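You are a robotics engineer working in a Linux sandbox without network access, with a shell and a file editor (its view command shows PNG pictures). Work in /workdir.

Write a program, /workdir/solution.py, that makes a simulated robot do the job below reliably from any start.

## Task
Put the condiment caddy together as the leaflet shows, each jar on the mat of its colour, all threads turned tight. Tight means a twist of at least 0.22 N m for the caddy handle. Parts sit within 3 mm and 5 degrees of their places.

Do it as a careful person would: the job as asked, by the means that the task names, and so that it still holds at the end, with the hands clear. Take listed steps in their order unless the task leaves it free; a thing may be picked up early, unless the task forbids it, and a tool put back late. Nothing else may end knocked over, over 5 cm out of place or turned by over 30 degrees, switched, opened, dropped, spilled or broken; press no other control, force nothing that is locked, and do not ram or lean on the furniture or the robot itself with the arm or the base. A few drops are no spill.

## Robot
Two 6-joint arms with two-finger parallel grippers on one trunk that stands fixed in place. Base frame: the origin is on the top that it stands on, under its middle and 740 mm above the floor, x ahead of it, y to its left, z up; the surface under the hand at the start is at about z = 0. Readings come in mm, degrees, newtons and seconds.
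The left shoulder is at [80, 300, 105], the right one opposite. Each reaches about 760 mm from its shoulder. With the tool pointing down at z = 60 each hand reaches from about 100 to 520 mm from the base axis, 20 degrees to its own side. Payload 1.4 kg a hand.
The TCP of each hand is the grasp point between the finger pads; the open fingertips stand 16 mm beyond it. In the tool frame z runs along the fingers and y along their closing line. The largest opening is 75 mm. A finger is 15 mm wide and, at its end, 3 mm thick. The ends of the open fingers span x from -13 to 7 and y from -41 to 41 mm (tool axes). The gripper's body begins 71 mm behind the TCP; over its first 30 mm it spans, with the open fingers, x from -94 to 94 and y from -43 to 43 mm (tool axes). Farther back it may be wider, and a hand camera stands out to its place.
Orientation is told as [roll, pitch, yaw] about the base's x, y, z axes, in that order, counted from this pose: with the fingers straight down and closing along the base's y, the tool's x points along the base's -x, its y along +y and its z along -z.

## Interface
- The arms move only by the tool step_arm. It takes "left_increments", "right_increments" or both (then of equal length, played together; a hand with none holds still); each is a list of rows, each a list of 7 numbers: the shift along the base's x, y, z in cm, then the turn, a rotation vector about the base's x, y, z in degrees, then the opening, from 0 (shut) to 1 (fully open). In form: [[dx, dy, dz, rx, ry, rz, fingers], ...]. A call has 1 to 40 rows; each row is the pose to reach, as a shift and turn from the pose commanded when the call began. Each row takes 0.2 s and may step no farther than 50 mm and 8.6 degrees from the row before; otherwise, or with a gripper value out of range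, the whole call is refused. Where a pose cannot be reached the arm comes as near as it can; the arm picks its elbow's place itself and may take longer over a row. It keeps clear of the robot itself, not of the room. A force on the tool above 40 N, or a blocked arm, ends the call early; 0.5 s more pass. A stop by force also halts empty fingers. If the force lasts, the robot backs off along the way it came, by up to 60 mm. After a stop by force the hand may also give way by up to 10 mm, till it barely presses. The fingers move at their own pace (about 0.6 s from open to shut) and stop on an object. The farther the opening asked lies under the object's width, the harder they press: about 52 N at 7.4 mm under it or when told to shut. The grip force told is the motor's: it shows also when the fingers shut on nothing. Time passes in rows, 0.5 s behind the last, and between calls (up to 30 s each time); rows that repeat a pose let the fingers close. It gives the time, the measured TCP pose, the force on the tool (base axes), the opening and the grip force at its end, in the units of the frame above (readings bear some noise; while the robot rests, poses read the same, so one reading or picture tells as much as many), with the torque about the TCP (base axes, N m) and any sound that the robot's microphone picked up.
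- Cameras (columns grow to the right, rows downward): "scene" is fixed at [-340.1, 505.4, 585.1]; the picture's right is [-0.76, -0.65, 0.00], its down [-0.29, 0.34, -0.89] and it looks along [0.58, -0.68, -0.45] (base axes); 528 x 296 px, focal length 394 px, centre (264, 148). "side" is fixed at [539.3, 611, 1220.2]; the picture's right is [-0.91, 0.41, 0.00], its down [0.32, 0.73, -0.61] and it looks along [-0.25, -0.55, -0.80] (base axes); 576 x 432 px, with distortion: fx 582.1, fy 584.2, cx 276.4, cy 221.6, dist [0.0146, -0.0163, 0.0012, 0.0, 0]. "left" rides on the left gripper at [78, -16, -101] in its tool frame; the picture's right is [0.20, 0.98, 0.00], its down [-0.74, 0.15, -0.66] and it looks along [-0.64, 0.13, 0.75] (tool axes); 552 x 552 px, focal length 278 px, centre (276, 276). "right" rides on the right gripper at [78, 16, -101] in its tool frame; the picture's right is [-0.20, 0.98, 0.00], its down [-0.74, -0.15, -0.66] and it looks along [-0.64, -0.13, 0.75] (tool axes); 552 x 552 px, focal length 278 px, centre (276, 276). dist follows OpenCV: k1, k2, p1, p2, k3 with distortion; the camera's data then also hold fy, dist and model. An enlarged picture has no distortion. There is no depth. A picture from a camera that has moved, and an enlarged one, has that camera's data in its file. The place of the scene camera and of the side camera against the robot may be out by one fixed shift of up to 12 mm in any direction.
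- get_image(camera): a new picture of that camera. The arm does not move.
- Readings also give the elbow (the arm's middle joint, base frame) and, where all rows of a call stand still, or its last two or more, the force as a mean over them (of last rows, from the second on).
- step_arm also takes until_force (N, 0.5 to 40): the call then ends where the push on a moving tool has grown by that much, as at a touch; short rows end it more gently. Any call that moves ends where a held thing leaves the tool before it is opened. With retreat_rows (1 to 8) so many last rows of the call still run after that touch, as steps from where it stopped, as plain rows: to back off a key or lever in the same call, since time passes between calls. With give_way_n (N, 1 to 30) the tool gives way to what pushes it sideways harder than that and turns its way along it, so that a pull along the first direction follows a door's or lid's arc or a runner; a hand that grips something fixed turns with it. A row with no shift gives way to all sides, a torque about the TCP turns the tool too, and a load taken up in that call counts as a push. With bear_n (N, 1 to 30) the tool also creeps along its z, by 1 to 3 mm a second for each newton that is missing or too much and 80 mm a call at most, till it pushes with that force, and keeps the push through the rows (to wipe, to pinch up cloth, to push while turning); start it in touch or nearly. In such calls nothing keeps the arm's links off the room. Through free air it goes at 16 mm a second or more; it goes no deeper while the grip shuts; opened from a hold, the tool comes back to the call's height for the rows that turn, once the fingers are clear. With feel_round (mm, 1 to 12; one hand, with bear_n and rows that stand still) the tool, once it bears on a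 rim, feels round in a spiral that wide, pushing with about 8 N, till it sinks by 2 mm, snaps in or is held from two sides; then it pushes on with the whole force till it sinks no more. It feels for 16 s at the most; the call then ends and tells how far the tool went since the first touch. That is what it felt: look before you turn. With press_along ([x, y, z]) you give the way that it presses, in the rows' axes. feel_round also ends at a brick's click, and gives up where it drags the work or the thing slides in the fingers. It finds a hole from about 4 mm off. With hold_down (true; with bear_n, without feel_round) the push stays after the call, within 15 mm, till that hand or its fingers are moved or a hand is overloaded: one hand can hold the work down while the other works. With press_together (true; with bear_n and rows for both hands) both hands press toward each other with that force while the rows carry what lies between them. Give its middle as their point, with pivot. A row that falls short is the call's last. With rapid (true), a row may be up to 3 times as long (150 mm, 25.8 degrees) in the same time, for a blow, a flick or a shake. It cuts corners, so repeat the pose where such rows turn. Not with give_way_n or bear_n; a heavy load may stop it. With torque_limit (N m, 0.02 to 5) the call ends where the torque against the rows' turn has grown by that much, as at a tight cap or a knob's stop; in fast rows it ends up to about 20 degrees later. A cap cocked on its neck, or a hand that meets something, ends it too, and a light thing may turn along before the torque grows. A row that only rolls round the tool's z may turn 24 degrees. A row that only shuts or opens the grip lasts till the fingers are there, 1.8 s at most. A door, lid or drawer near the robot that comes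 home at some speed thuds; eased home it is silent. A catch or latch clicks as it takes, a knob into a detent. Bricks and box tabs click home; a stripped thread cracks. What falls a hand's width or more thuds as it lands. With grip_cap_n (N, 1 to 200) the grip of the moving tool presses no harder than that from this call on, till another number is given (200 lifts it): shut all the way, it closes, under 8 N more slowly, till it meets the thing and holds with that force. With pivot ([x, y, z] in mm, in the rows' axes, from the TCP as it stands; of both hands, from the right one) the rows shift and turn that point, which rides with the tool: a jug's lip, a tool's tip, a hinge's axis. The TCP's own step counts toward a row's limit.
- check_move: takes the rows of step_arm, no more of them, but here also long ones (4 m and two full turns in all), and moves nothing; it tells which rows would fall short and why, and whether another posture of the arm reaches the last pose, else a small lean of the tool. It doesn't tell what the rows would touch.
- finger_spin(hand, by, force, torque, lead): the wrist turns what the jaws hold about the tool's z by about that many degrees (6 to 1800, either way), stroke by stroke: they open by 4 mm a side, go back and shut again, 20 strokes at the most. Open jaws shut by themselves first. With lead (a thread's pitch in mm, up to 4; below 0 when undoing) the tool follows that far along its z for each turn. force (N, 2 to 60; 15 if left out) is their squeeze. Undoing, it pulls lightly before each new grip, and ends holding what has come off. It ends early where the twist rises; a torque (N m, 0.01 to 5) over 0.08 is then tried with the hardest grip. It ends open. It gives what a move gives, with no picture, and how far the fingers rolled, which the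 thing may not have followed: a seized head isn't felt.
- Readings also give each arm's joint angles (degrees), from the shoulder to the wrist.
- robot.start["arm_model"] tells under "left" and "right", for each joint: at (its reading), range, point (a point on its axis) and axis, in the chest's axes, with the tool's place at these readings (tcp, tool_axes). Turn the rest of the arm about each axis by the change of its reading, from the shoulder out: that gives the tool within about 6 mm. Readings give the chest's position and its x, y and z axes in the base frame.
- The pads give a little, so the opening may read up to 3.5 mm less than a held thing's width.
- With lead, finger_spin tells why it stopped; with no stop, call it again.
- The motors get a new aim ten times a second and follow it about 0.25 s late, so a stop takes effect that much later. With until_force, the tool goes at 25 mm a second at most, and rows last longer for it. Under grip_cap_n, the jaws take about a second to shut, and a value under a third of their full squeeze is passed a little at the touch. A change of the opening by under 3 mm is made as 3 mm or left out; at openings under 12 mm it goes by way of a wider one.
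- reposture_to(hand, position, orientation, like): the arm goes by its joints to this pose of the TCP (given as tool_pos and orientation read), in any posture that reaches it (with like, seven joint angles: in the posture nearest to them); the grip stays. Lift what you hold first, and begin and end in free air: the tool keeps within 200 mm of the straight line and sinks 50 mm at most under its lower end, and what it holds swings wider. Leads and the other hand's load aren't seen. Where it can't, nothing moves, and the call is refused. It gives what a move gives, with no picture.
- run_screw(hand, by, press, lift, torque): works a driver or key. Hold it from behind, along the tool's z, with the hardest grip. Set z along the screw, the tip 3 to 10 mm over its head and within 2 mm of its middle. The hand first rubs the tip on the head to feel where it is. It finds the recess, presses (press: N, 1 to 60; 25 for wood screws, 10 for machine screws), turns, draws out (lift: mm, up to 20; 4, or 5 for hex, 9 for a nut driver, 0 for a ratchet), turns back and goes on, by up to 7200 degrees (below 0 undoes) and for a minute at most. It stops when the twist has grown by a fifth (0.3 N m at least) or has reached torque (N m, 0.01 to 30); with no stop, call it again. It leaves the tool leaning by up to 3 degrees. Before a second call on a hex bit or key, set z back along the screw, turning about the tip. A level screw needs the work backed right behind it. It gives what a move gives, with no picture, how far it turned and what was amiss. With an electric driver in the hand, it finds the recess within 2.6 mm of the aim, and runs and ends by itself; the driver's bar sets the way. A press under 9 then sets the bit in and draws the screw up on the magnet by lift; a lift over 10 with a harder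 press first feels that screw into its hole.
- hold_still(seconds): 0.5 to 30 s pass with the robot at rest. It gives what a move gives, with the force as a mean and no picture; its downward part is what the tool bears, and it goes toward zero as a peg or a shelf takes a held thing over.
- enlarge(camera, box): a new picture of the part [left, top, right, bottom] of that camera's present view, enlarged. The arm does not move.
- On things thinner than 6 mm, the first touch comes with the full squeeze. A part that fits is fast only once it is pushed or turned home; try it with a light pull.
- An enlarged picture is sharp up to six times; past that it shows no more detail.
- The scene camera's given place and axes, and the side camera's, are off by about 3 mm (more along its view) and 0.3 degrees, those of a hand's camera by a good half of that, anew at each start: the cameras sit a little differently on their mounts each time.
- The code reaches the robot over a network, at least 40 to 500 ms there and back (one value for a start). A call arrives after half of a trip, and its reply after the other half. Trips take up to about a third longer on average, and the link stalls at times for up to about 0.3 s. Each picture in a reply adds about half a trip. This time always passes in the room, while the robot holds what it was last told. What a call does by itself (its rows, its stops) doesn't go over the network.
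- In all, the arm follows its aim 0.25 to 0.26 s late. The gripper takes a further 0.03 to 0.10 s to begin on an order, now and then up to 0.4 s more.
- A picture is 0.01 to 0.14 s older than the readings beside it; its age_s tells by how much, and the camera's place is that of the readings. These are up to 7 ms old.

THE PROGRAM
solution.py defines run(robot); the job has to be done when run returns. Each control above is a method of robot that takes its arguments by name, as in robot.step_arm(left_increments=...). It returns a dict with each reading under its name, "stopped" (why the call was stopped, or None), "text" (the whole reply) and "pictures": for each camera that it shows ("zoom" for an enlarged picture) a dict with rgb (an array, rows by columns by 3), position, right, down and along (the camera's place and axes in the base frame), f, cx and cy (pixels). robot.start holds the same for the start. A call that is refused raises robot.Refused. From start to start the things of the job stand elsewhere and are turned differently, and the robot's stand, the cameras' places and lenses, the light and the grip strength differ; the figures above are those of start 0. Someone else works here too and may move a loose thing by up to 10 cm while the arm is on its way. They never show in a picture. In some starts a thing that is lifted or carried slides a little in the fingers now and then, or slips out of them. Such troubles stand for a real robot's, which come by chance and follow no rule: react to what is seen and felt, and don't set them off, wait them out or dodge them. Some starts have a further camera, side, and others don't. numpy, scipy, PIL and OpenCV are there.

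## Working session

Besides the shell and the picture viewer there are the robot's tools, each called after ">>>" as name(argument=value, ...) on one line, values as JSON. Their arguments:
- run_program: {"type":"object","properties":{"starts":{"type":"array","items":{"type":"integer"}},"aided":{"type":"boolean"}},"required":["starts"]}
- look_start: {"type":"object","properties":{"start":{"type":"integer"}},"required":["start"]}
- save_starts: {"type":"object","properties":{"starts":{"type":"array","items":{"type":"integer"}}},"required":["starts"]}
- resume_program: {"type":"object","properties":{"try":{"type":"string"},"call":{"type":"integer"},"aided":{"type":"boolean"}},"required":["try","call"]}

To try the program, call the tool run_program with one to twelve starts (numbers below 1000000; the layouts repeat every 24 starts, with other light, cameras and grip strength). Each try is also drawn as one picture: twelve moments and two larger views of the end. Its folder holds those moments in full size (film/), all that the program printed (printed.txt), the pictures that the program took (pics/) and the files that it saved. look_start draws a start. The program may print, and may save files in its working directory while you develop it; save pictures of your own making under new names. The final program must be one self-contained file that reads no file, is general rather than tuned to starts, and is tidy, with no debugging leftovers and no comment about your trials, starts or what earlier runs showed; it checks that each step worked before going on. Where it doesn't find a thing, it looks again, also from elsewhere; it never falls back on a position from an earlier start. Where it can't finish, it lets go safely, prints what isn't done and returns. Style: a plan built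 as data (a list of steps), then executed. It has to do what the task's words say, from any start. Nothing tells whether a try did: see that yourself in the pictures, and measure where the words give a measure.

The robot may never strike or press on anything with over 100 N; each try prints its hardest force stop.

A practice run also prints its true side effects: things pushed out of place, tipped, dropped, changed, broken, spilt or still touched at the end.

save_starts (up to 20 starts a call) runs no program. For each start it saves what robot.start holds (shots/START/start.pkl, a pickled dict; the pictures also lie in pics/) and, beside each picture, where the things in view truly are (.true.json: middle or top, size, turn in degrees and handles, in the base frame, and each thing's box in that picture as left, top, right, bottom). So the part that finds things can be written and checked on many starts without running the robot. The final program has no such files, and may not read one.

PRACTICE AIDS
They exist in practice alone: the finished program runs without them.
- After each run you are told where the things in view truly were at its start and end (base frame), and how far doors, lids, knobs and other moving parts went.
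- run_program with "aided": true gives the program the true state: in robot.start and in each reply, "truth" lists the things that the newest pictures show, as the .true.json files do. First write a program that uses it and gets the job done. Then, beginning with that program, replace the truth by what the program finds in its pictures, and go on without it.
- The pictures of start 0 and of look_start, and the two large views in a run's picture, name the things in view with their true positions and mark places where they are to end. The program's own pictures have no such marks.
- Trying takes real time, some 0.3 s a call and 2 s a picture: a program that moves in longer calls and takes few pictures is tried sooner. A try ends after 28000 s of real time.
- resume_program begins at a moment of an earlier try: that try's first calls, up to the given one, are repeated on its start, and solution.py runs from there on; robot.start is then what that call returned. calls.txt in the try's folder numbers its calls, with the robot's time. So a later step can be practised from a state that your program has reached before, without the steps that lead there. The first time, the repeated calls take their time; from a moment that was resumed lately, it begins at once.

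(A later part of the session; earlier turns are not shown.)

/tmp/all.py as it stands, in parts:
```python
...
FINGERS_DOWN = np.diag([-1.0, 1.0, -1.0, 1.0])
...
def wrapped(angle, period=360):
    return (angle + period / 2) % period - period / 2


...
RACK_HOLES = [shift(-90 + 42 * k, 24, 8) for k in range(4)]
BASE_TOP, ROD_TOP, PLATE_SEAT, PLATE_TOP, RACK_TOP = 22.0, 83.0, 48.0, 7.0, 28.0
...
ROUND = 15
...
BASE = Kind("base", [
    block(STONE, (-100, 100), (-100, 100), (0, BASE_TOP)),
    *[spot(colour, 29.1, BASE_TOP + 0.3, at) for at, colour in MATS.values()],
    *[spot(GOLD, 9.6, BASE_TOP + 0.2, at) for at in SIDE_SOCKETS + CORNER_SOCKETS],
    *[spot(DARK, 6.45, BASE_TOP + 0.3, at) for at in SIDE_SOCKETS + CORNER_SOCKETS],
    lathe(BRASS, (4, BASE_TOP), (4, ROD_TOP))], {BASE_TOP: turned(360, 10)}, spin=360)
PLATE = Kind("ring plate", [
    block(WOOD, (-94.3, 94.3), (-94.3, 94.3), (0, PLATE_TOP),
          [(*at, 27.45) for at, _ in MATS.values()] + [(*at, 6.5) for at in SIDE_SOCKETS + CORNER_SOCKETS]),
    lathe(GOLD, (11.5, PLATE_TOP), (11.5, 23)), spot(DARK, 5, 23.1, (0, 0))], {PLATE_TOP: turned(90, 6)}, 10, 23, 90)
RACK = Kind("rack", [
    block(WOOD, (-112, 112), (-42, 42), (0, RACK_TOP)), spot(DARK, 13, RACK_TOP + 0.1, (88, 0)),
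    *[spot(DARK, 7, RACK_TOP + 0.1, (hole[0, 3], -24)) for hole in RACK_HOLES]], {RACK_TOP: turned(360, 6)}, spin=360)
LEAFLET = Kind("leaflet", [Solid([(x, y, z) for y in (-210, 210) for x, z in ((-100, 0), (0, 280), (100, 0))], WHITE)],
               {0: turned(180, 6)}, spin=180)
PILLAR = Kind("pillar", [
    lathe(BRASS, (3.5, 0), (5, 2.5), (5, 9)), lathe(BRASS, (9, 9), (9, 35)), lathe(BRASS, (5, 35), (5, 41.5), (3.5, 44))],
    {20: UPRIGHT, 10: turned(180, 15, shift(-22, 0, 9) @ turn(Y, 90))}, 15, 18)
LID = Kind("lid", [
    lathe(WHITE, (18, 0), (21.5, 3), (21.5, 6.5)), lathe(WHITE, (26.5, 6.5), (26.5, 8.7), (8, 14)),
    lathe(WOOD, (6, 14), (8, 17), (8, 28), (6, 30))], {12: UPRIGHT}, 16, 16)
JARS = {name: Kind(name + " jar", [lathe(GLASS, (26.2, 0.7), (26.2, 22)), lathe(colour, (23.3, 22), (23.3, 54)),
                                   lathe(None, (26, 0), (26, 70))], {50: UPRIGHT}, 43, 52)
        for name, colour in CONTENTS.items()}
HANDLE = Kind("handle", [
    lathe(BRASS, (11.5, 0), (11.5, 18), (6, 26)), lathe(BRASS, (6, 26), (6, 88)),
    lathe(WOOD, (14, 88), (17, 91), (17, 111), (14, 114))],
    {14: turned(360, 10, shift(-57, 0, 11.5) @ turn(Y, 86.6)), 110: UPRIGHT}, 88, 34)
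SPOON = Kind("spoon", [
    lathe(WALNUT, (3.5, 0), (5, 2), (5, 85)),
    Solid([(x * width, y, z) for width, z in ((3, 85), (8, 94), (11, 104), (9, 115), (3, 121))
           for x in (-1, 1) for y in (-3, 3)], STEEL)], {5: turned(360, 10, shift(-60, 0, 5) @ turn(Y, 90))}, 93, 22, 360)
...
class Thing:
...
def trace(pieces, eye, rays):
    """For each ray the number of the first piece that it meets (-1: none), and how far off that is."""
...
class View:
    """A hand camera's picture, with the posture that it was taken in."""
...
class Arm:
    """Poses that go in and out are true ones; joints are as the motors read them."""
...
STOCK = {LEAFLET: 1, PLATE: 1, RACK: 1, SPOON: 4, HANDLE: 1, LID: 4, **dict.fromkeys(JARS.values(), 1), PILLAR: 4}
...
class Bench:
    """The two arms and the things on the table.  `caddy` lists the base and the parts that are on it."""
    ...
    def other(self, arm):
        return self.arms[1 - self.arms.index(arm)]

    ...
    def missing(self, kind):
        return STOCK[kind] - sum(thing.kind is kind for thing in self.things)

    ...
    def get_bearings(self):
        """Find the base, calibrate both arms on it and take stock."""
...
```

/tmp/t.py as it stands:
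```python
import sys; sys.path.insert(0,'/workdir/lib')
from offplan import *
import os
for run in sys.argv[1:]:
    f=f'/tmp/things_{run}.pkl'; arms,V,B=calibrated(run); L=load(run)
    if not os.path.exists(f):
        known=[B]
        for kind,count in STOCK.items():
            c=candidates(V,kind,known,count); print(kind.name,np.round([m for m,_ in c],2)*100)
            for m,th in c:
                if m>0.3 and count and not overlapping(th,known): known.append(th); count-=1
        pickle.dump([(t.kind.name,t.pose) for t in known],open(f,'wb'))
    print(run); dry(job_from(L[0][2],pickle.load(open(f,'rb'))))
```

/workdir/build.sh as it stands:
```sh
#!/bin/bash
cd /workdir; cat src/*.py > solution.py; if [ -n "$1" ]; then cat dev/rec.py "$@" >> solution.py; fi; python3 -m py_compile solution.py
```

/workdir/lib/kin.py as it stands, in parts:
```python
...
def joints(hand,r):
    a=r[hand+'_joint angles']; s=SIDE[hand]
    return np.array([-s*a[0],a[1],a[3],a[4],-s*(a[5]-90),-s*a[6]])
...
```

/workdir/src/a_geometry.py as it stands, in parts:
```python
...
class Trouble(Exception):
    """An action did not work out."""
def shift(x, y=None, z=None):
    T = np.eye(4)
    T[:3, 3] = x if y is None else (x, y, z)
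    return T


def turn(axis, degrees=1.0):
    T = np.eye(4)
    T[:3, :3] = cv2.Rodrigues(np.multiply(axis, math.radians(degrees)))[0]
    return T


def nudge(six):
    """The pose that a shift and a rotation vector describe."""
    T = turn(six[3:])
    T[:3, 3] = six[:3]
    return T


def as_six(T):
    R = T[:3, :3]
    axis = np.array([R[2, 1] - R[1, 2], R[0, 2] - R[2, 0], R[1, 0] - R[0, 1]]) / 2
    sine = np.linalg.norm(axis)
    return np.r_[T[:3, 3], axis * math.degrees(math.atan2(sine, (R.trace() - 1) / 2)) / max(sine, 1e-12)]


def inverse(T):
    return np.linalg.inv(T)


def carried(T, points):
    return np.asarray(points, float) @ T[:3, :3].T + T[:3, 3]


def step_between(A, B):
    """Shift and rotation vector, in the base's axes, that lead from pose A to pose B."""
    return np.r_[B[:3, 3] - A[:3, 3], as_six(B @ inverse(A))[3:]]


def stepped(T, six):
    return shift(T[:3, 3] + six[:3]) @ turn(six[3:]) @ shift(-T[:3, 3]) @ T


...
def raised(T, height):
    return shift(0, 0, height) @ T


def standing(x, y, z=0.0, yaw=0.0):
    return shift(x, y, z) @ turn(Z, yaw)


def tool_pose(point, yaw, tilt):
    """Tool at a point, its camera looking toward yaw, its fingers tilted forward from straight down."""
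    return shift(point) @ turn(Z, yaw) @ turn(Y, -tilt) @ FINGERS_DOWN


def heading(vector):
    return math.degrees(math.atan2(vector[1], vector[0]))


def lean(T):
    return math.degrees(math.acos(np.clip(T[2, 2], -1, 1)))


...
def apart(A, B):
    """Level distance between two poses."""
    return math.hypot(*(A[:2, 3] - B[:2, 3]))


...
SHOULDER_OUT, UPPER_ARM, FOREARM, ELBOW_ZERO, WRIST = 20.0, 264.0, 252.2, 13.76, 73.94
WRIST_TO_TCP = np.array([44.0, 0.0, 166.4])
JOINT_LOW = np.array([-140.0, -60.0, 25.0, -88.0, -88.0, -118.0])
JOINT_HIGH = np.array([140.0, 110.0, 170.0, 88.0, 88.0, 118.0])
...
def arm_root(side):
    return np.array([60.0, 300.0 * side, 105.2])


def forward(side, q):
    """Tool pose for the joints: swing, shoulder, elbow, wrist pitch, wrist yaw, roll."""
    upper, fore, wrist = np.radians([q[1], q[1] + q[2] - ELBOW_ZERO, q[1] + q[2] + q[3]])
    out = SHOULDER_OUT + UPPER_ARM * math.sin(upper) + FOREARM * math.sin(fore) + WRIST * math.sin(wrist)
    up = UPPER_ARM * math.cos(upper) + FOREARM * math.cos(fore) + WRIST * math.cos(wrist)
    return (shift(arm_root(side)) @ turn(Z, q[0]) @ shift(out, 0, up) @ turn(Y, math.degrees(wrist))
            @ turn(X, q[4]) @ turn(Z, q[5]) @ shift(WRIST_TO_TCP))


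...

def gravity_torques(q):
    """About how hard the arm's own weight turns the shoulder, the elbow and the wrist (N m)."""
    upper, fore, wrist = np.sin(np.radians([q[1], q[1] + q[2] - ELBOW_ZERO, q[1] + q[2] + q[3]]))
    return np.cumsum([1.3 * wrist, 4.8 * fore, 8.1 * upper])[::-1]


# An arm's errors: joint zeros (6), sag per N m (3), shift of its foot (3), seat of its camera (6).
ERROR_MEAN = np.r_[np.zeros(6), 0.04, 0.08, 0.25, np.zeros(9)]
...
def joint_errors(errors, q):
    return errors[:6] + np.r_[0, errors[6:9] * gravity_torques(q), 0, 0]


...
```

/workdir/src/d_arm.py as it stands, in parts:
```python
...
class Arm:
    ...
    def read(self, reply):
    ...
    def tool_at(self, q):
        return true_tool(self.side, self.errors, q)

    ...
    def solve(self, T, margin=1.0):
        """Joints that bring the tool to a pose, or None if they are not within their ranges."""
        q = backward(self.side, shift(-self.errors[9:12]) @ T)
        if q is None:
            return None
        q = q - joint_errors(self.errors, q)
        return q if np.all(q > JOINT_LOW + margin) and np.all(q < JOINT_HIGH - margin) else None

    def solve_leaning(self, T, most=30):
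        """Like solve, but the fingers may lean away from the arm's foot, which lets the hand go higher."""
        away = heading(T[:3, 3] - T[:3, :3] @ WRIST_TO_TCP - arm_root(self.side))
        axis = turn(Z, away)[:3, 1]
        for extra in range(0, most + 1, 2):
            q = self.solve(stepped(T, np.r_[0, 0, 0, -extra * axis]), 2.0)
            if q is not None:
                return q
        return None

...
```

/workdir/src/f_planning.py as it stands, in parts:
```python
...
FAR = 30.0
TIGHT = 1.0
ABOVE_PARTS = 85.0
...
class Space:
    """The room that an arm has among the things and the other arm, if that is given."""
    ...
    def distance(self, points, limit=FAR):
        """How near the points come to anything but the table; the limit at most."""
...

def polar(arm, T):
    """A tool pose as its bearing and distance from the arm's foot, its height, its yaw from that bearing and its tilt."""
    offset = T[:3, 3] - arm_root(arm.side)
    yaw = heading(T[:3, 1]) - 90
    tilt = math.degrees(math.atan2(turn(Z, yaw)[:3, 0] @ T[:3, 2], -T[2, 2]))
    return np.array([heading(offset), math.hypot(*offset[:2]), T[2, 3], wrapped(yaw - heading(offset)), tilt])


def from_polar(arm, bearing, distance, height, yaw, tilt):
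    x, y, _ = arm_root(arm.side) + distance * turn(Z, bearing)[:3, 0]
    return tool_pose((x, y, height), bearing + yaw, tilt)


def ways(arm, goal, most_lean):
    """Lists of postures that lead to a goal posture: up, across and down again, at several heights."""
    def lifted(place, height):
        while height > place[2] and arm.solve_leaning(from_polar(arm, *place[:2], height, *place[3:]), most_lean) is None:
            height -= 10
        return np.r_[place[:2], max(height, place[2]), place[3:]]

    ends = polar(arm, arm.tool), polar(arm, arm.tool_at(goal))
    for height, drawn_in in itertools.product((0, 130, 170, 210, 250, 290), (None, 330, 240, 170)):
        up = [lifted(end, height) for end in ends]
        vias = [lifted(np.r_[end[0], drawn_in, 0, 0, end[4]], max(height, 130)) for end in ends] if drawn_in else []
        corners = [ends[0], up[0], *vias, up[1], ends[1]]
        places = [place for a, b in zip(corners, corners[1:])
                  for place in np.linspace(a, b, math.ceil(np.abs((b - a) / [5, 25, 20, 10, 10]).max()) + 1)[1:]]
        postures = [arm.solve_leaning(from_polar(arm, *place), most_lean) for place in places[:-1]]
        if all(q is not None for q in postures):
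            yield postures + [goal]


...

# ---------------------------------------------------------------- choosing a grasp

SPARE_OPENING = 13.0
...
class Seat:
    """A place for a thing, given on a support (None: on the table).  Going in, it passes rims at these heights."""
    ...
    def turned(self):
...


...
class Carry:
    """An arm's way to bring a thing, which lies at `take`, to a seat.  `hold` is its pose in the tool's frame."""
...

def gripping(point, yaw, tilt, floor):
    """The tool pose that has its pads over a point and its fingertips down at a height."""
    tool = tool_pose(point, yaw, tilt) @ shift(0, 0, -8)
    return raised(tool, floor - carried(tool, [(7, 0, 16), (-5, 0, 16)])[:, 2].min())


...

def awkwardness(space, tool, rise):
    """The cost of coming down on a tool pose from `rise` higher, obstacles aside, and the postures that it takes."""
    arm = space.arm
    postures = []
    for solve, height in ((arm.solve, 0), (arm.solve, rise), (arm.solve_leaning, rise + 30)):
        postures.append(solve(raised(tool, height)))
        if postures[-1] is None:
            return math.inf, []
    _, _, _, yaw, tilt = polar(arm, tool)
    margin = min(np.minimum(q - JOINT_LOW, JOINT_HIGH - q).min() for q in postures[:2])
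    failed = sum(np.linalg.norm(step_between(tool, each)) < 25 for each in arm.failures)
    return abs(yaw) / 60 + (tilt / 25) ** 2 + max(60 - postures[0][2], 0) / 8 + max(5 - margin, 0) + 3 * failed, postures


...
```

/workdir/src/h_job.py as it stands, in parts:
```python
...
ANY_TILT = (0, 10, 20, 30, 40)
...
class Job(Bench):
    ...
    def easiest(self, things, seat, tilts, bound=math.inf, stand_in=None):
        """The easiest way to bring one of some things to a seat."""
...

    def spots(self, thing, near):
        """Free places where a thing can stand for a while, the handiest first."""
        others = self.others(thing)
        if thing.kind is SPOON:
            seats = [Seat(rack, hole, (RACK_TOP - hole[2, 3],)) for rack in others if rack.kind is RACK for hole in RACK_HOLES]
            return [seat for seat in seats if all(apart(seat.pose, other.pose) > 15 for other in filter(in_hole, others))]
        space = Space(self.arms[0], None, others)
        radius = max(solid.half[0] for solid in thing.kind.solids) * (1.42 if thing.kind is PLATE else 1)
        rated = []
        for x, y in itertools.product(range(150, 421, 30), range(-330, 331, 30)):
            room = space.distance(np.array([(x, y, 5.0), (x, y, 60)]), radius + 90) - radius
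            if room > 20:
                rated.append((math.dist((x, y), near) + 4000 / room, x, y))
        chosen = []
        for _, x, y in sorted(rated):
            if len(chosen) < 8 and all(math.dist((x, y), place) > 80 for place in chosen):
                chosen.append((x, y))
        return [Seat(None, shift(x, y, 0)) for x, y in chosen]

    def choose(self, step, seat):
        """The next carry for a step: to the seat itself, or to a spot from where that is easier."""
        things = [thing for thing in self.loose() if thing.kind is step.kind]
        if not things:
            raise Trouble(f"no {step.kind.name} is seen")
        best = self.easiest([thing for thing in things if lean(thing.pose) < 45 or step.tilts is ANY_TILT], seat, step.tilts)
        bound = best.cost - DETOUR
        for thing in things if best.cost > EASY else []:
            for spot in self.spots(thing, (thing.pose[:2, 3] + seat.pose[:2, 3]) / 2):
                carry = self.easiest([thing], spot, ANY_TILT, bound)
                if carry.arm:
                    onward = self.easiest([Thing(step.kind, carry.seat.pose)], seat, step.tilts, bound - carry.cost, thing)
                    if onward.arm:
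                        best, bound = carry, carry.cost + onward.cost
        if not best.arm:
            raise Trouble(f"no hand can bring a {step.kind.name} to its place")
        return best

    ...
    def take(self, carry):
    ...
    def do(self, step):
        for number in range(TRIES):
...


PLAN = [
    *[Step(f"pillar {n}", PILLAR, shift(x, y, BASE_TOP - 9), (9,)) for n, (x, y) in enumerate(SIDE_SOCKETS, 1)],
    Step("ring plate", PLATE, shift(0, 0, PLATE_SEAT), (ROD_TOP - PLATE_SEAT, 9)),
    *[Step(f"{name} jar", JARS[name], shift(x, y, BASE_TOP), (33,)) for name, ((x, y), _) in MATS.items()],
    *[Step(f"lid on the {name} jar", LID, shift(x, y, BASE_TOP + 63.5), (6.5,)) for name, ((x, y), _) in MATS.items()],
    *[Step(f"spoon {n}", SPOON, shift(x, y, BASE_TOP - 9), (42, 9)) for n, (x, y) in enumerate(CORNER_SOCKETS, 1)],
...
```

```bash
cd /workdir && python3 - <<'E'
p='src/a_geometry.py'; s=open(p).read()
s=s.replace('''    T = np.eye(4)
    T[:3, 3] = x if y is None else (x, y, z)
    return T
''','''    x, y, z = x if y is None else (x, y, z)
    return np.array([[1.0, 0, 0, x], [0, 1.0, 0, y], [0, 0, 1.0, z], [0, 0, 0, 1.0]])
''')
s=s.replace('''    T = np.eye(4)
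    T[:3, :3] = cv2.Rodrigues(np.multiply(axis, math.radians(degrees)))[0]
    return T
''','''    """A turn about an axis, by so many degrees times the axis' length."""
    x, y, z = axis.tolist()
    length = math.hypot(x, y, z) or 1e-12
    x, y, z, angle = x / length, y / length, z / length, math.radians(degrees * length)
    c, s, v = math.cos(angle), math.sin(angle), 1 - math.cos(angle)
    return np.array([[c + x * x * v, x * y * v - z * s, x * z * v + y * s, 0.0],
                     [x * y * v + z * s, c + y * y * v, y * z * v - x * s, 0.0],
                     [x * z * v - y * s, y * z * v + x * s, c + z * z * v, 0.0], [0.0, 0.0, 0.0, 1.0]])
''')
s=s.replace('''    T = turn(six[3:])
    T[:3, 3] = six[:3]
    return T
''','''    T = turn(six[3:])
    T[:3, 3] = six[:3]
    return T
''')
s=s.replace('''    return shift(T[:3, 3] + six[:3]) @ turn(six[3:]) @ shift(-T[:3, 3]) @ T
''','''    """The pose that a shift and a turn about its own origin, both in the base's axes, make of T."""
    result = turn(six[3:]) @ T
    result[:3, 3] = T[:3, 3] + six[:3]
    return result
''')
s=s.replace('''    return np.r_[B[:3, 3] - A[:3, 3], as_six(B @ inverse(A))[3:]]
''','''    return np.concatenate([B[:3, 3] - A[:3, 3], rotation_vector(B[:3, :3] @ A[:3, :3].T)])
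''')
s=s.replace('''def as_six(T):
    R = T[:3, :3]
    axis =''','''def rotation_vector(R):
    axis =''').replace('''    return np.r_[T[:3, 3], axis * math.degrees(math.atan2(sine, (R.trace() - 1) / 2)) / max(sine, 1e-12)]
''','''    return axis * math.degrees(math.atan2(sine, (R.trace() - 1) / 2)) / max(sine, 1e-12)


def as_six(T):
    return np.concatenate([T[:3, 3], rotation_vector(T[:3, :3])])
''')
a=s.index('def gravity_torques'); b=s.index('# An arm\'s errors')
s=s[:a]+s[b:]
s=s.replace('''    return errors[:6] + np.r_[0, errors[6:9] * gravity_torques(q), 0, 0]
''','''    """How far the joints truly are from their readings: by their zeros, and by the torque of the arm's weight."""
    wrist = 1.3 * math.sin(math.radians(q[1] + q[2] + q[3]))
    elbow = wrist + 4.8 * math.sin(math.radians(q[1] + q[2] - ELBOW_ZERO))
    shoulder = elbow + 8.1 * math.sin(math.radians(q[1]))
    return errors[:6] + [0, errors[6] * shoulder, errors[7] * elbow, errors[8] * wrist, 0, 0]
''')
open(p,'w').write(s)
p='src/d_arm.py'; s=open(p).read()
s=s.replace("return q if np.all(q > JOINT_LOW + margin) and np.all(q < JOINT_HIGH - margin) else None","return q if slack(q) > margin else None")
s=s.replace('''        away = heading(T[:3, 3] - T[:3, :3] @ WRIST_TO_TCP - arm_root(self.side))
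        axis = turn(Z, away)[:3, 1]
        for extra in range(0, most + 1, 2):
            q = self.solve(stepped(T, np.r_[0, 0, 0, -extra * axis]), 2.0)
''','''        away = heading(T[:3, 3] - T[:3, :3] @ WRIST_TO_TCP - arm_root(self.side))
        leaning = np.r_[0, 0, 0, -turn(Z, away)[:3, 1]]
        for extra in range(0, most + 1, 2):
            q = self.solve(stepped(T, extra * leaning), 2.0)
''')
open(p,'w').write(s)
p='src/a_geometry.py'; s=open(p).read()
s=s.replace('''def forward(side, q):''','''def slack(q):
    """How far the joints are from the ends of their ranges."""
    return np.minimum(q - JOINT_LOW, JOINT_HIGH - q).min()


def forward(side, q):''')
open(p,'w').write(s)

p='src/f_planning.py'; s=open(p).read()
s=s.replace("    margin = min(np.minimum(q - JOINT_LOW, JOINT_HIGH - q).min() for q in postures[:2])\n","    margin = min(map(slack, postures[:2]))\n")
a=s.index('def gripping'); b=s.index('def awkwardness')
s=s[:a]+'''def gripping(height, yaw, tilt):
    """How the tool grips an upright thing at the origin, with its fingertips down at a height."""
    tool = tool_pose(height * Z, yaw, tilt) @ shift(0, 0, -8)
    return raised(tool, height - carried(tool, FINGERTIP)[:, 2].min())


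def grasps(thing, tilts):
    """The ways to hold a thing, each with the poses that the thing can be said to have."""
    kind, pose = thing.kind, thing.pose
    if lean(pose) < 45:
        for tilt, yaw in itertools.product(tilts, (90, 270) if kind is SPOON else range(0, kind.spin, ROUND)):
            yield inverse(gripping(kind.grip, yaw, tilt)), [pose @ T for T in turned(360, kind.spin)]
        return
    for pose in [pose] + [pose @ shift(0, 0, 44) @ turn(X, 180)] * (kind is PILLAR):
        point = carried(pose, (kind.grip + 12) * Z)
        for roll in (0,) if kind is SPOON else (0, 12, -12, 22, -22):
            dip = ((kind.width + SPARE_OPENING) / 2 + 3) * math.sin(math.radians(abs(roll)))
            depth = min(point[2] - 2 - dip, 13)
            for tilt, yaw in itertools.product(range(-35, 56, 5), (0, 180)) if depth > 2.5 else []:
                tool = shift(point) @ gripping(-depth, heading(pose[:3, 2]) + yaw, tilt)
                tool = shift(point) @ turn(pose[:3, 2], roll) @ shift(-point) @ tool
                yield inverse(tool) @ pose, [pose]


'''+s[b:]
s=s.replace('''    tool = tool_pose(height * Z, yaw, tilt) @ shift(0, 0, -8)
    return raised(tool, height - carried(tool, FINGERTIP)[:, 2].min())''','''    tool = tool_pose(height * Z, yaw, tilt) @ shift(0, 0, -8)
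    return raised(tool, height - carried(tool, [(7, 0, 16), (-5, 0, 16)])[:, 2].min())''')
s=s.replace('''    _, _, _, yaw, tilt = polar(arm, tool)
''','''    _, _, _, yaw, tilt = polar(arm, tool)
''')
s=s.replace("return abs(yaw) / 60 + (tilt / 25) ** 2 + max(60 - postures[0][2], 0) / 8 + max(5 - margin, 0) + 3 * failed, postures",
"return (abs(yaw) / 60 + (tilt / 25) ** 2 + 5 * abs(tool[2, 1]) + max(60 - postures[0][2], 0) / 8 + max(5 - margin, 0)\n            + 3 * failed), postures")
# faster route search
a=s.index('def ways'); b=s.index('# ---------------------------------------------------------------- choosing a grasp')
s=s[:a]+'''def ways(arm, goal, drawn_in, most_lean):
    """Lists of postures that lead to a goal posture: up, across (drawn in to a distance, if given) and down again."""
    @functools.lru_cache(None)
    def posture(*place):
        return arm.solve_leaning(from_polar(arm, *place), most_lean)

    def lifted(place, height):
        while height > place[2] and posture(*place[:2], height, *place[3:]) is None:
            height -= 10
        return *place[:2], max(height, place[2]), *place[3:]

    ends = [tuple(polar(arm, T)) for T in (arm.tool, arm.tool_at(goal))]
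    tried = set()
    for height in (0, 130, 170, 210, 250, 290):
        vias = [lifted((end[0], drawn_in, 0, 0, end[4]), max(height, 130)) for end in ends] if drawn_in else []
        corners = (ends[0], lifted(ends[0], height), *vias, lifted(ends[1], height), ends[1])
        if corners not in tried:
            tried.add(corners)
            places = [place for a, b in zip(corners, corners[1:])
                      for place in np.linspace(a, b, math.ceil(np.abs(np.subtract(b, a) / [5, 25, 20, 10, 10]).max()) + 1)[1:]]
            postures = [posture(*place) for place in places[:-1]]
            if all(q is not None for q in postures):
                yield postures + [goal]


def route(space, goal):
    """The way to a posture that is shortest for the room that it leaves."""
    arm = space.arm
    load = arm.load and arm.load.kind
    gap_at = functools.partial(space.clearance, opening=max(arm.opening, arm.width), load=load, hold=arm.hold)
    at_ends = min(gap_at(arm.q)[0], gap_at(goal)[0])
    best, best_cost, best_gap = None, math.inf, -math.inf
    for drawn_in in (None, 330, 240, 170):
        if best_gap > min(15.0, at_ends - 1):
            break
        for postures in ways(arm, goal, drawn_in, 10 if load in JARS.values() else 30):
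            cost, narrowest = 0.0, FAR
            for before, q in zip([arm.q] + postures, postures):
                gap, lowest = gap_at(q)
                move = step_between(forward(arm.side, before), forward(arm.side, q))
                exposed = np.linalg.norm(move[:2]) + np.linalg.norm(move[3:]) * 2
                risk = 150 / max(gap, 1) - 150 / FAR + 0.06 * max(ABOVE_PARTS - lowest, 0)
                cost += abs(move[2]) * (0.6 + 0.1 * risk) + exposed * (1 + risk)
                narrowest = min(narrowest, gap)
                if gap < min(4.0, at_ends - 0.5) or lowest < TIGHT or np.abs(q - before).max() > 45 or cost > best_cost:
                    break
            else:
                best, best_cost, best_gap = postures, cost, narrowest
    if best is None:
        raise Trouble(f"the {arm.name} arm finds no clear way")
    return best


'''+s[b:]
open(p,'w').write(s)

p='src/h_job.py'; s=open(p).read()
s=s.replace('''        if not best.arm:
            raise Trouble(f"no hand''','''        for thing in things:
            if not best.arm and lean(thing.pose) > 45:
                best = self.rearranging(thing)
        if not best.arm:
            raise Trouble(f"no hand''')
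s=s.replace('''    def choose(self''','''    def rearranging(self, thing):
        """A carry that lays a thing down where there is room to stand it up."""
        best = Carry(math.inf)
        middle = carried(thing.pose, thing.kind.grip / 2 * Z)
        for (x, y), yaw in itertools.product(self.clearings(thing, 60, (300, middle[1] / 2))[:3], range(0, 360, 45)):
            laid = standing(x, y, 0, yaw) @ shift(-middle[0], -middle[1], 0) @ thing.pose
            carry = self.easiest([thing], Seat(None, laid), ANY_TILT, best.cost)
            best = carry if carry.arm else best
        return best

    def choose(self''')
a=s.index('    def spots('); b=s.index('    def rearranging')
s=s[:a]+'''    def clearings(self, thing, radius, near):
        """Free places on the table, the handiest first."""
        space = Space(self.arms[0], None, self.others(thing))
        rated, chosen = [], []
        for place in itertools.product(range(150, 421, 30), range(-450, 451, 30)):
            room = space.distance(np.array([(*place, 5.0), (*place, 60)]), radius + 90) - radius
            if room > 20:
                rated.append((math.dist(place, near) + 6000 / room, place))
        for _, place in sorted(rated):
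            if len(chosen) < 8 and all(math.dist(place, each) > 80 for each in chosen):
                chosen.append(place)
        return chosen

    def spots(self, thing, near):
        """Free seats where a thing can stand for a while."""
        if thing.kind is not SPOON:
            return [Seat(None, shift(x, y, 0)) for x, y in self.clearings(thing, 135 if thing.kind is PLATE else 25, near)]
        others = self.others(thing)
        seats = [Seat(rack, hole, (RACK_TOP - hole[2, 3],)) for rack in others if rack.kind is RACK for hole in RACK_HOLES]
        return [seat for seat in seats if all(apart(seat.pose, other.pose) > 15 for other in filter(in_hole, others))]

'''+s[b:]
open(p,'w').write(s)
E
timeout 560 python3 /tmp/t.py 011_start8 011_start3 011_start7
```

```text
011_start8
   pillar 1         r 2.8 [235.  -0.   0.] [384.  -0.   0.]  1.9s 0.3s 
   pillar 2         r 4.4 [474.   9.  10.] [371.  -3.  10.]  1.6s 1.7s 
   pillar 3         r 6.0 [433.  98.   0.] [274.   6.   0.]  2.0s 0.3s 
   pillar 4         r 8.1 [262.  30.  50.] [199.  35. -40.] spot [ 180. -450.] 10.3s 0.2s 
   pillar 4         r 2.8 [192.   6.   0.] [256.  -4.   0.]  0.2s 0.3s 
   ring plate       l 3.1 [301. -29.  20.] [484.  12.  20.]  0.3s 0.3s 
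   green jar        r 1.7 [219.  -6.   0.] [314.  -4.   0.]  0.4s 0.3s 
   brown jar        r 3.1 [418. -62.  10.] [376.   6.  10.]  0.5s 0.7s 
   red jar          r 2.2 [178. -10.  -0.] [254. -21.   0.]  0.3s 0.2s 
   white jar        r 3.4 [306. -37.   0.] [330. -12.   0.]  0.6s 0.3s 
   lid on the green r 1.5 [279.  -1.  -0.] [314.  -4.   0.]  0.6s 0.5s 
   lid on the brown r 2.0 [355.  -6.  10.] [376.   6.  10.]  0.4s 0.4s 
   lid on the red j l 4.5 [259.   7.  30.] [499.   4.  30.]  0.2s 0.2s 
   lid on the white l 0.5 [162.  21.  -0.] [242.   0.   0.] spot [180.  90.] 1.8s 0.3s 
   lid on the white r 2.0 [407.   2.  10.] [328.   3.  10.]  0.4s 0.4s 
   spoon 1          r 4.5 [346.  12.  19.] [429.   5.  20.]  0.2s 0.2s 
   spoon 2          r 1.5 [357.  18.   9.] [349.  -4.  10.]  0.1s 0.2s 
   spoon 3          r 4.6 [341.   5.   9.] [321.   1.  10.]  0.1s 0.1s 
   spoon 4          r 0.8 [340.  -2.  10.] [200.  11.  10.]  0.0s 0.2s 
   handle           r 9.8 [ 530. -101.  -36.] [279.   0.  52.] spot [150. -30.] 2.8s 0.9s !! the right arm finds no clear way
   handle           r 3.1 [281.   3.  30.] [312.   7.  30.]  0.0s 0.1s 
  total 32s
leaflet [58. 55. 54. 54.]
ring plate [84. 27. 25. 11.]
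rack [84. 38. 34. 13.]
spoon [80. 79. 76. 75. 18.  9.  8.  7.  5.  5.  5.]
handle [101.  38.  38.  20.  15.  12.   8.]
lid [105. 104. 103. 103.  33.   6.   3.]
green jar [66. 51. 43. 26.]
brown jar [69. 24.  1.  1.]
red jar [61. 20. 10.]
white jar [84. 11.  7.  4.]
pillar [92. 88. 84. 76. 42. 36. 36. 26.  8.  8.  3.  2.  1.  0.]
011_start3
   pillar 1         r 3.6 [407. -11.  10.] [422.  -1.  10.]  1.5s 0.3s 
   pillar 2         r 3.7 [289.   1.   0.] [329.   4.   0.]  1.1s 0.4s 
   pillar 3         r 3.7 [400.  14.   0.] [377.  -1.   0.]  0.8s 0.4s 
   pillar 4         r 5.5 [493.  39.  20.] [264.  -7.  20.]  0.4s 1.0s 
   ring plate       l 1.7 [421.  -3.  10.] [335.  -9.  10.]  0.1s 0.3s 
   green jar        r 2.0 [140. -37.  -0.] [290.  -3.   0.]  0.3s 0.2s 
   brown jar        l 2.2 [139.  32.  -0.] [275.  -8.   0.]  0.2s 0.2s 
   red jar          r 2.2 [428.  -0.  10.] [319.  -3.  10.]  0.3s 0.2s 
   white jar        l 1.8 [233.  -3.  10.] [335.  -5.  10.]  0.2s 0.2s 
   lid on the green r 1.6 [178.  -0.  -0.] [290.  -3.   0.]  0.6s 0.3s 
   lid on the brown l 1.6 [203.  -1.  -0.] [275.   7.   0.]  0.5s 0.2s 
   lid on the red j r 1.9 [384.   0.  10.] [319.  -3.  10.]  0.4s 0.2s 
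   lid on the white l 2.0 [397.   4.  10.] [335.  -5.  10.]  0.3s 0.2s 
   spoon 1          r 4.6 [352. -13.  19.] [408.  18.  20.]  0.2s 0.2s 
   spoon 2          r 4.5 [345.  -6.  19.] [447.  -6.  20.]  0.1s 0.2s 
   spoon 3          r 3.7 [347.   8.   9.] [246.   5.  10.]  0.1s 0.2s 
   spoon 4          r 1.2 [344.   1.   9.] [307.   7.  10.]  0.0s 0.2s 
   handle           r 9.0 [ 181. -133.  -35.] [528.  13.  52.] spot [420.  90.] 6.4s 0.3s 
   handle           l 3.0 [413.   0.  30.] [333.   6.  30.]  0.0s 0.2s 
  total 19s
leaflet [45. 44. 42. 10.]
ring plate [72. 27. 26. 11.]
rack [78. 37. 37. 37.]
spoon [85. 83. 73. 71. 17. 13. 10.  2.  1.]
handle [74. 42. 28. 22. 22. 19. 15.  7.]
lid [105. 101.  77.  76.  39.   8.   7.]
green jar [63. 18. 12. 10.]
brown jar [48. 13.]
red jar [49. 36. 29. 12.]
white jar [78.  9.  7.]
pillar [81. 78. 76. 71. 57. 39. 37. 29. 15.  5.  5.  4.  1.  0.]
011_start7
   pillar 1         r 3.1 [172.  -5.   0.] [242.   6.   0.]  0.9s 0.2s 
   pillar 2         r 3.4 [415.   1.  10.] [326.   5.  10.]  0.8s 0.3s 
   pillar 3         r 4.4 [435.  27.  10.] [167. -19.  10.]  0.6s 1.2s 
   pillar 4         r 5.2 [516.   1.  20.] [274.   0.  20.]  0.2s 1.4s 
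   ring plate       r 5.6 [558.  15.  30.] [244. -44.  30.]  0.2s 1.0s 
   green jar        r 1.4 [213.  -0.  -0.] [301.  -4.   0.]  0.1s 0.3s 
   brown jar        r 2.0 [415.  -3.  10.] [283.  -2.  10.]  0.2s 0.2s 
   red jar          r 1.6 [346.  -6.   0.] [220.   3.   0.]  0.1s 0.3s 
   white jar        r 2.2 [407. -14.  10.] [195.  -3.  10.]  0.3s 0.2s 
   lid on the green r 1.5 [212.  -1.  -0.] [301.  -4.   0.]  0.3s 0.3s 
   lid on the brown r 3.5 [506.  -4.  20.] [282.  -2.  20.]  0.4s 1.6s 
   lid on the red j l 4.8 [309.  -7.  30.] [514.  -1.  30.]  0.3s 0.2s 
   lid on the white r 5.6 [518. -41.  20.] [194.  -3.  20.]  0.3s 0.7s 
   spoon 1          r 4.0 [363.  19.   9.] [322. -25.  10.]  0.1s 0.1s 
   spoon 2          r 4.3 [421.  36.  19.] [158.  10.  20.]  0.1s 0.1s 
   spoon 3          r 4.5 [380.  25.   9.] [349.   7.  10.]  0.1s 0.2s 
   spoon 4          r 1.9 [398.  31.   9.] [208.   4.  10.]  0.0s 0.2s 
   handle           r 2.4 [504. -31.  20.] [265.  -0.  20.] spot [ 179. -419.] 3.5s 1.2s 
   handle           r 9.2 [271.  -0. -20.] [399.  -3.  67.] spot [240.  60.] 4.0s 0.3s 
   handle           r 3.0 [398.  -3.  30.] [243.   2.  30.]  0.0s 0.1s 
  total 23s
```

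```bash
cd /workdir && python3 - <<'E'
p='src/f_planning.py'; s=open(p).read()
a=s.index('def polar'); b=s.index('def ways')
s=s[:a]+'''def polar(arm, T):
    """A tool pose as its bearing and distance from the arm's foot, its height, its yaw from that bearing, tilt and roll."""
    offset = T[:3, 3] - arm_root(arm.side)
    yaw, roll = heading(T[:3, 1]) - 90, math.degrees(math.asin(T[2, 1]))
    ahead, _, up = T[:3, 2] @ (turn(Z, yaw) @ turn(X, roll))[:3, :3]
    return np.array([heading(offset), math.hypot(*offset[:2]), T[2, 3], wrapped(yaw - heading(offset)),
                     heading((-up, ahead)), roll])


def from_polar(arm, bearing, distance, height, yaw, tilt, roll=0.0):
    x, y, _ = arm_root(arm.side) + distance * turn(Z, bearing)[:3, 0]
    return standing(x, y, height, bearing + yaw) @ turn(X, roll) @ turn(Y, -tilt) @ FINGERS_DOWN


'''+s[b:]
s=s.replace("lifted((end[0], drawn_in, 0, 0, end[4]), max(height, 130))","lifted((end[0], drawn_in, 0, 0, end[4], 0), max(height, 130))")
s=s.replace("/ [5, 25, 20, 10, 10])","/ [5, 25, 20, 10, 10, 10])")
s=s.replace("    _, _, _, yaw, tilt = polar(arm, tool)\n","    yaw, tilt, roll = np.abs(polar(arm, tool)[3:])\n")
s=s.replace('''return (abs(yaw) / 60 + (tilt / 25) ** 2 + 5 * abs(tool[2, 1]) + max(60 - postures[0][2], 0) / 8 + max(5 - margin, 0)
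            + 3 * failed), postures''','''stretch = max(60 - postures[0][2], 0) / 8
    return yaw / 60 + (tilt / 25) ** 2 + roll / 12 + stretch + max(5 - margin, 0) + 3 * failed, postures''')
open(p,'w').write(s)
p='src/h_job.py'; s=open(p).read()
s=s.replace("range(-450, 451, 30)","range(-360, 361, 30)")
open(p,'w').write(s)
E
cat > dev/rec.py <<'E'


# ---- dev only
import pickle, time, traceback, os, sys
np.set_printoptions(precision=1, suppress=True, linewidth=170)
EV=[]; REC=[None]; JOB=[None]
def ev(*a, show=False):
    s=f'[{REC[0].n}] '+' '.join(str(x) for x in a); EV.append(s)
    if show: print(s)
KINDS={k.name:k for k in [BASE,PLATE,RACK,HANDLE,LID,PILLAR,SPOON,LEAFLET,*JARS.values()]}
class Rec:
    def __init__(s, robot, n=0):
        s.r=robot; s.start=robot.start; s.Refused=robot.Refused; s.log={n:('start',{},robot.start)}; s.n=n; s.fits=[]; REC[0]=s; s.truth=robot.start.get('truth'); s.snaps={}; s.t=0; s.spent=0
    def __getattr__(s,name):
        def f(**k):
            s.n+=1; t=time.time()
            r=getattr(s.r,name)(**k); s.spent+=time.time()-t
            c=dict(r); c['pictures']={n:{**p,'rgb':cv2.imencode('.jpg',p['rgb'][:,:,::-1],[1,97,cv2.IMWRITE_JPEG_SAMPLING_FACTOR,cv2.IMWRITE_JPEG_SAMPLING_FACTOR_444])[1]} for n,p in r.get('pictures',{}).items()}
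            s.truth=r.get('truth') or s.truth; s.t=r.get('t',s.t)
            s.log[s.n]=(name,k,c); s.last=r
            if r.get('stopped') or 'sound' in r['text'] or 'reach' in r['text']: ev('NOTE',r.get('stopped'),[l for l in r['text'].split('\n') if not l.startswith(('left','right','chest','t:'))],show=bool(r.get('stopped')) and len(k)==1)
            return r
        return f
    def dump(s):
        pickle.dump(s.log,open('rec.pkl','wb')); pickle.dump(s.fits,open('fits.pkl','wb')); pickle.dump(s.snaps,open('snaps.pkl','wb')); open('log.txt','w').write('\n'.join(EV)+'\n')
def snap(job,label):
    ix=lambda t: job.things.index(t) if t in job.things else None
    REC[0].snaps[REC[0].n]=pickle.dumps(dict(label=label,things=[(t.kind.name,t.pose) for t in job.things],caddy=[ix(t) for t in job.caddy],
        arms=[{**{k:v for k,v in a.__dict__.items() if k not in('robot','load')},'load':ix(a.load)} for a in job.arms]))
    ev('SNAP',label,'t=%.0f'%REC[0].t)
def restore(robot,run,n):
    d=pickle.loads(pickle.load(open(f'/workdir/runs/{run}/snaps.pkl','rb'))[n]); start=robot.start
    robot=Rec(robot,n); robot.start=pickle.load(open('/workdir/shots/0/start.pkl','rb')); job=Job(robot); JOB[0]=job
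    job.things=[Thing(KINDS[k],p) for k,p in d['things']]; job.caddy=[job.things[i] for i in d['caddy']]
    for a,s in zip(job.arms,d['arms']):
        a.__dict__.update(s); a.load=None if s['load'] is None else job.things[s['load']]
        if 'left_tool_pos' in start: a.read(start)
    return robot,job,d['label']
TN={'ring plate':'ring plate','pillar':'brass pillar','lid':'jar lid','spoon':'condiment spoon','base':'caddy base','red jar':'chilli flake jar','white jar':'sugar jar','brown jar':'fish sauce jar'}
def vs_truth(kind,pose):
    tr=[t for t in REC[0].truth or [] if t['name']==TN.get(kind.name)]
    if not tr: return ''
    c=carried(pose,np.concatenate([s.corners for s in kind.solids])); c=(c.min(0)+c.max(0))/2
    o=min(tr,key=lambda o:np.linalg.norm(c-o['centre'])); d=c-o['centre']
    return f"err {d} tilt {o['tilt']}"+(f" yaw {wrapped(heading(pose[:3,0])-o['yaw'],kind.spin):.0f}" if kind.spin!=ROUND else '') if np.linalg.norm(d)<40 else 'err ?'
_vi=View.__init__
def _view(s,arm,p):
    _vi(s,arm,p); s.n=REC[0].n; s.width=arm.width
View.__init__=_view
_refit=refit; QUIET=[True]
def refit(v,thing,others,spread,fr,spans):
    r=_refit(v,thing,others,spread,fr,spans); held=thing is v.arm.load
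    REC[0].fits.append(dict(n=v.n,arm=v.arm.name,camera=v.camera,kind=thing.kind.name,prior=thing.pose,pose=r.pose,q=r.quality,held=held,tool=v.arm.tool_at(v.q),others=[(o.kind.name,o.pose) for o in others]))
    ev(f'  fit#{len(REC[0].fits)-1}',thing.kind.name,'held' if held else '','q%.2f'%r.quality,'moved',as_six(inverse(fr)@r.pose@inverse(thing.pose)@fr),'at',r.pose[:3,3],vs_truth(thing.kind,r.pose))
    return r
_play=Arm.play
def _p(s,joints,openings=None,**o):
    r=_play(s,joints,openings,**o)
    if not QUIET[0] or r:
        ev('   ',s.name[0],len(joints),'rows',o or '','at',s.tool[:3,3],'miss',step_between(s.tool_at(joints[-1]),s.tool),'F',s.force,'T',s.torque*100,'w%.1f'%s.width,r or '')
    return r
Arm.play=_p
_choose=Job.choose
def _c(s,step,seat):
    c=_choose(s,step,seat); a=c.arm
    ev('CARRY',step.text,a.name[0],'%.1f'%c.cost,c.take[:2,3].round(),polar(a,c.take@inverse(c.hold))[[1,3,4,5]].round(),polar(a,c.seat.pose@inverse(c.hold))[[1,3,4,5]].round(),'' if c.seat.support is s.caddy[0] else f'spot {c.seat.pose[:2,3].round()}')
    return c
Job.choose=_c
_conf=Bench.confirmed
def _cf(s,t):
    r=_conf(s,t); ev('confirm',t.kind.name,t.pose[:3,3],r); return r
Bench.confirmed=_cf
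_ts=Bench.take_stock
def _t(s,views,*a):
    _ts(s,views,*a); ev('stock',len(views),'views; missing',[k.name for k in STOCK if s.missing(k)])
    if not a:
        for t in s.things: ev('   ',t.kind.name,t.pose[:3,3],round(heading(t.pose[:3,0])),round(lean(t.pose)),vs_truth(t.kind,t.pose))
Bench.take_stock=_t
_ti=Trouble.__init__
def _tr(s,*a):
    _ti(s,*a); ev('TROUBLE',*a)
Trouble.__init__=_tr
_do=Job.do
def _d(s,step):
    QUIET[0]=False; snap(s,step.text); return _do(s,step)
Job.do=_d
_put=Job.put
def _pt(s,arm,seat):
    _put(s,arm,seat); snap(s,'put')
Job.put=_pt
def guarded(robot,f):
    t=time.time(); c=time.process_time()
    try: f()
    except Exception: ev(traceback.format_exc()[-700:],show=True)
    ev('END real %.0f calls %.0f cpu %.0f sim %.0f'%(time.time()-t,robot.spent,time.process_time()-c,robot.t),show=True); robot.dump()
E
cat > dev/t1.py <<'E'
def run(robot):
    robot=Rec(robot); job=Job(robot)
    def f():
        job.get_bearings()
        for a in job.arms: ev(a.errors)
        for step in PLAN[:-1]: job.do(step)
        snap(job,'handle')
    guarded(robot,f)
E
timeout 300 python3 /tmp/t.py 011_start8 | tail -4; ./build.sh dev/t1.py && echo ok
```

```text
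   spoon 4          r 0.8 [340.  -2.  10.] [200.  11.  10.]  0.1s 0.2s 
   handle           r 9.4 [ 530. -101.  -35.] [412.   3.  52.] spot [210.  90.] 3.9s 1.2s !! the right arm finds no clear way
   handle           r 3.1 [414.   6.  30.] [312.   7.  30.]  0.0s 0.1s 
  total 40s
ok
```

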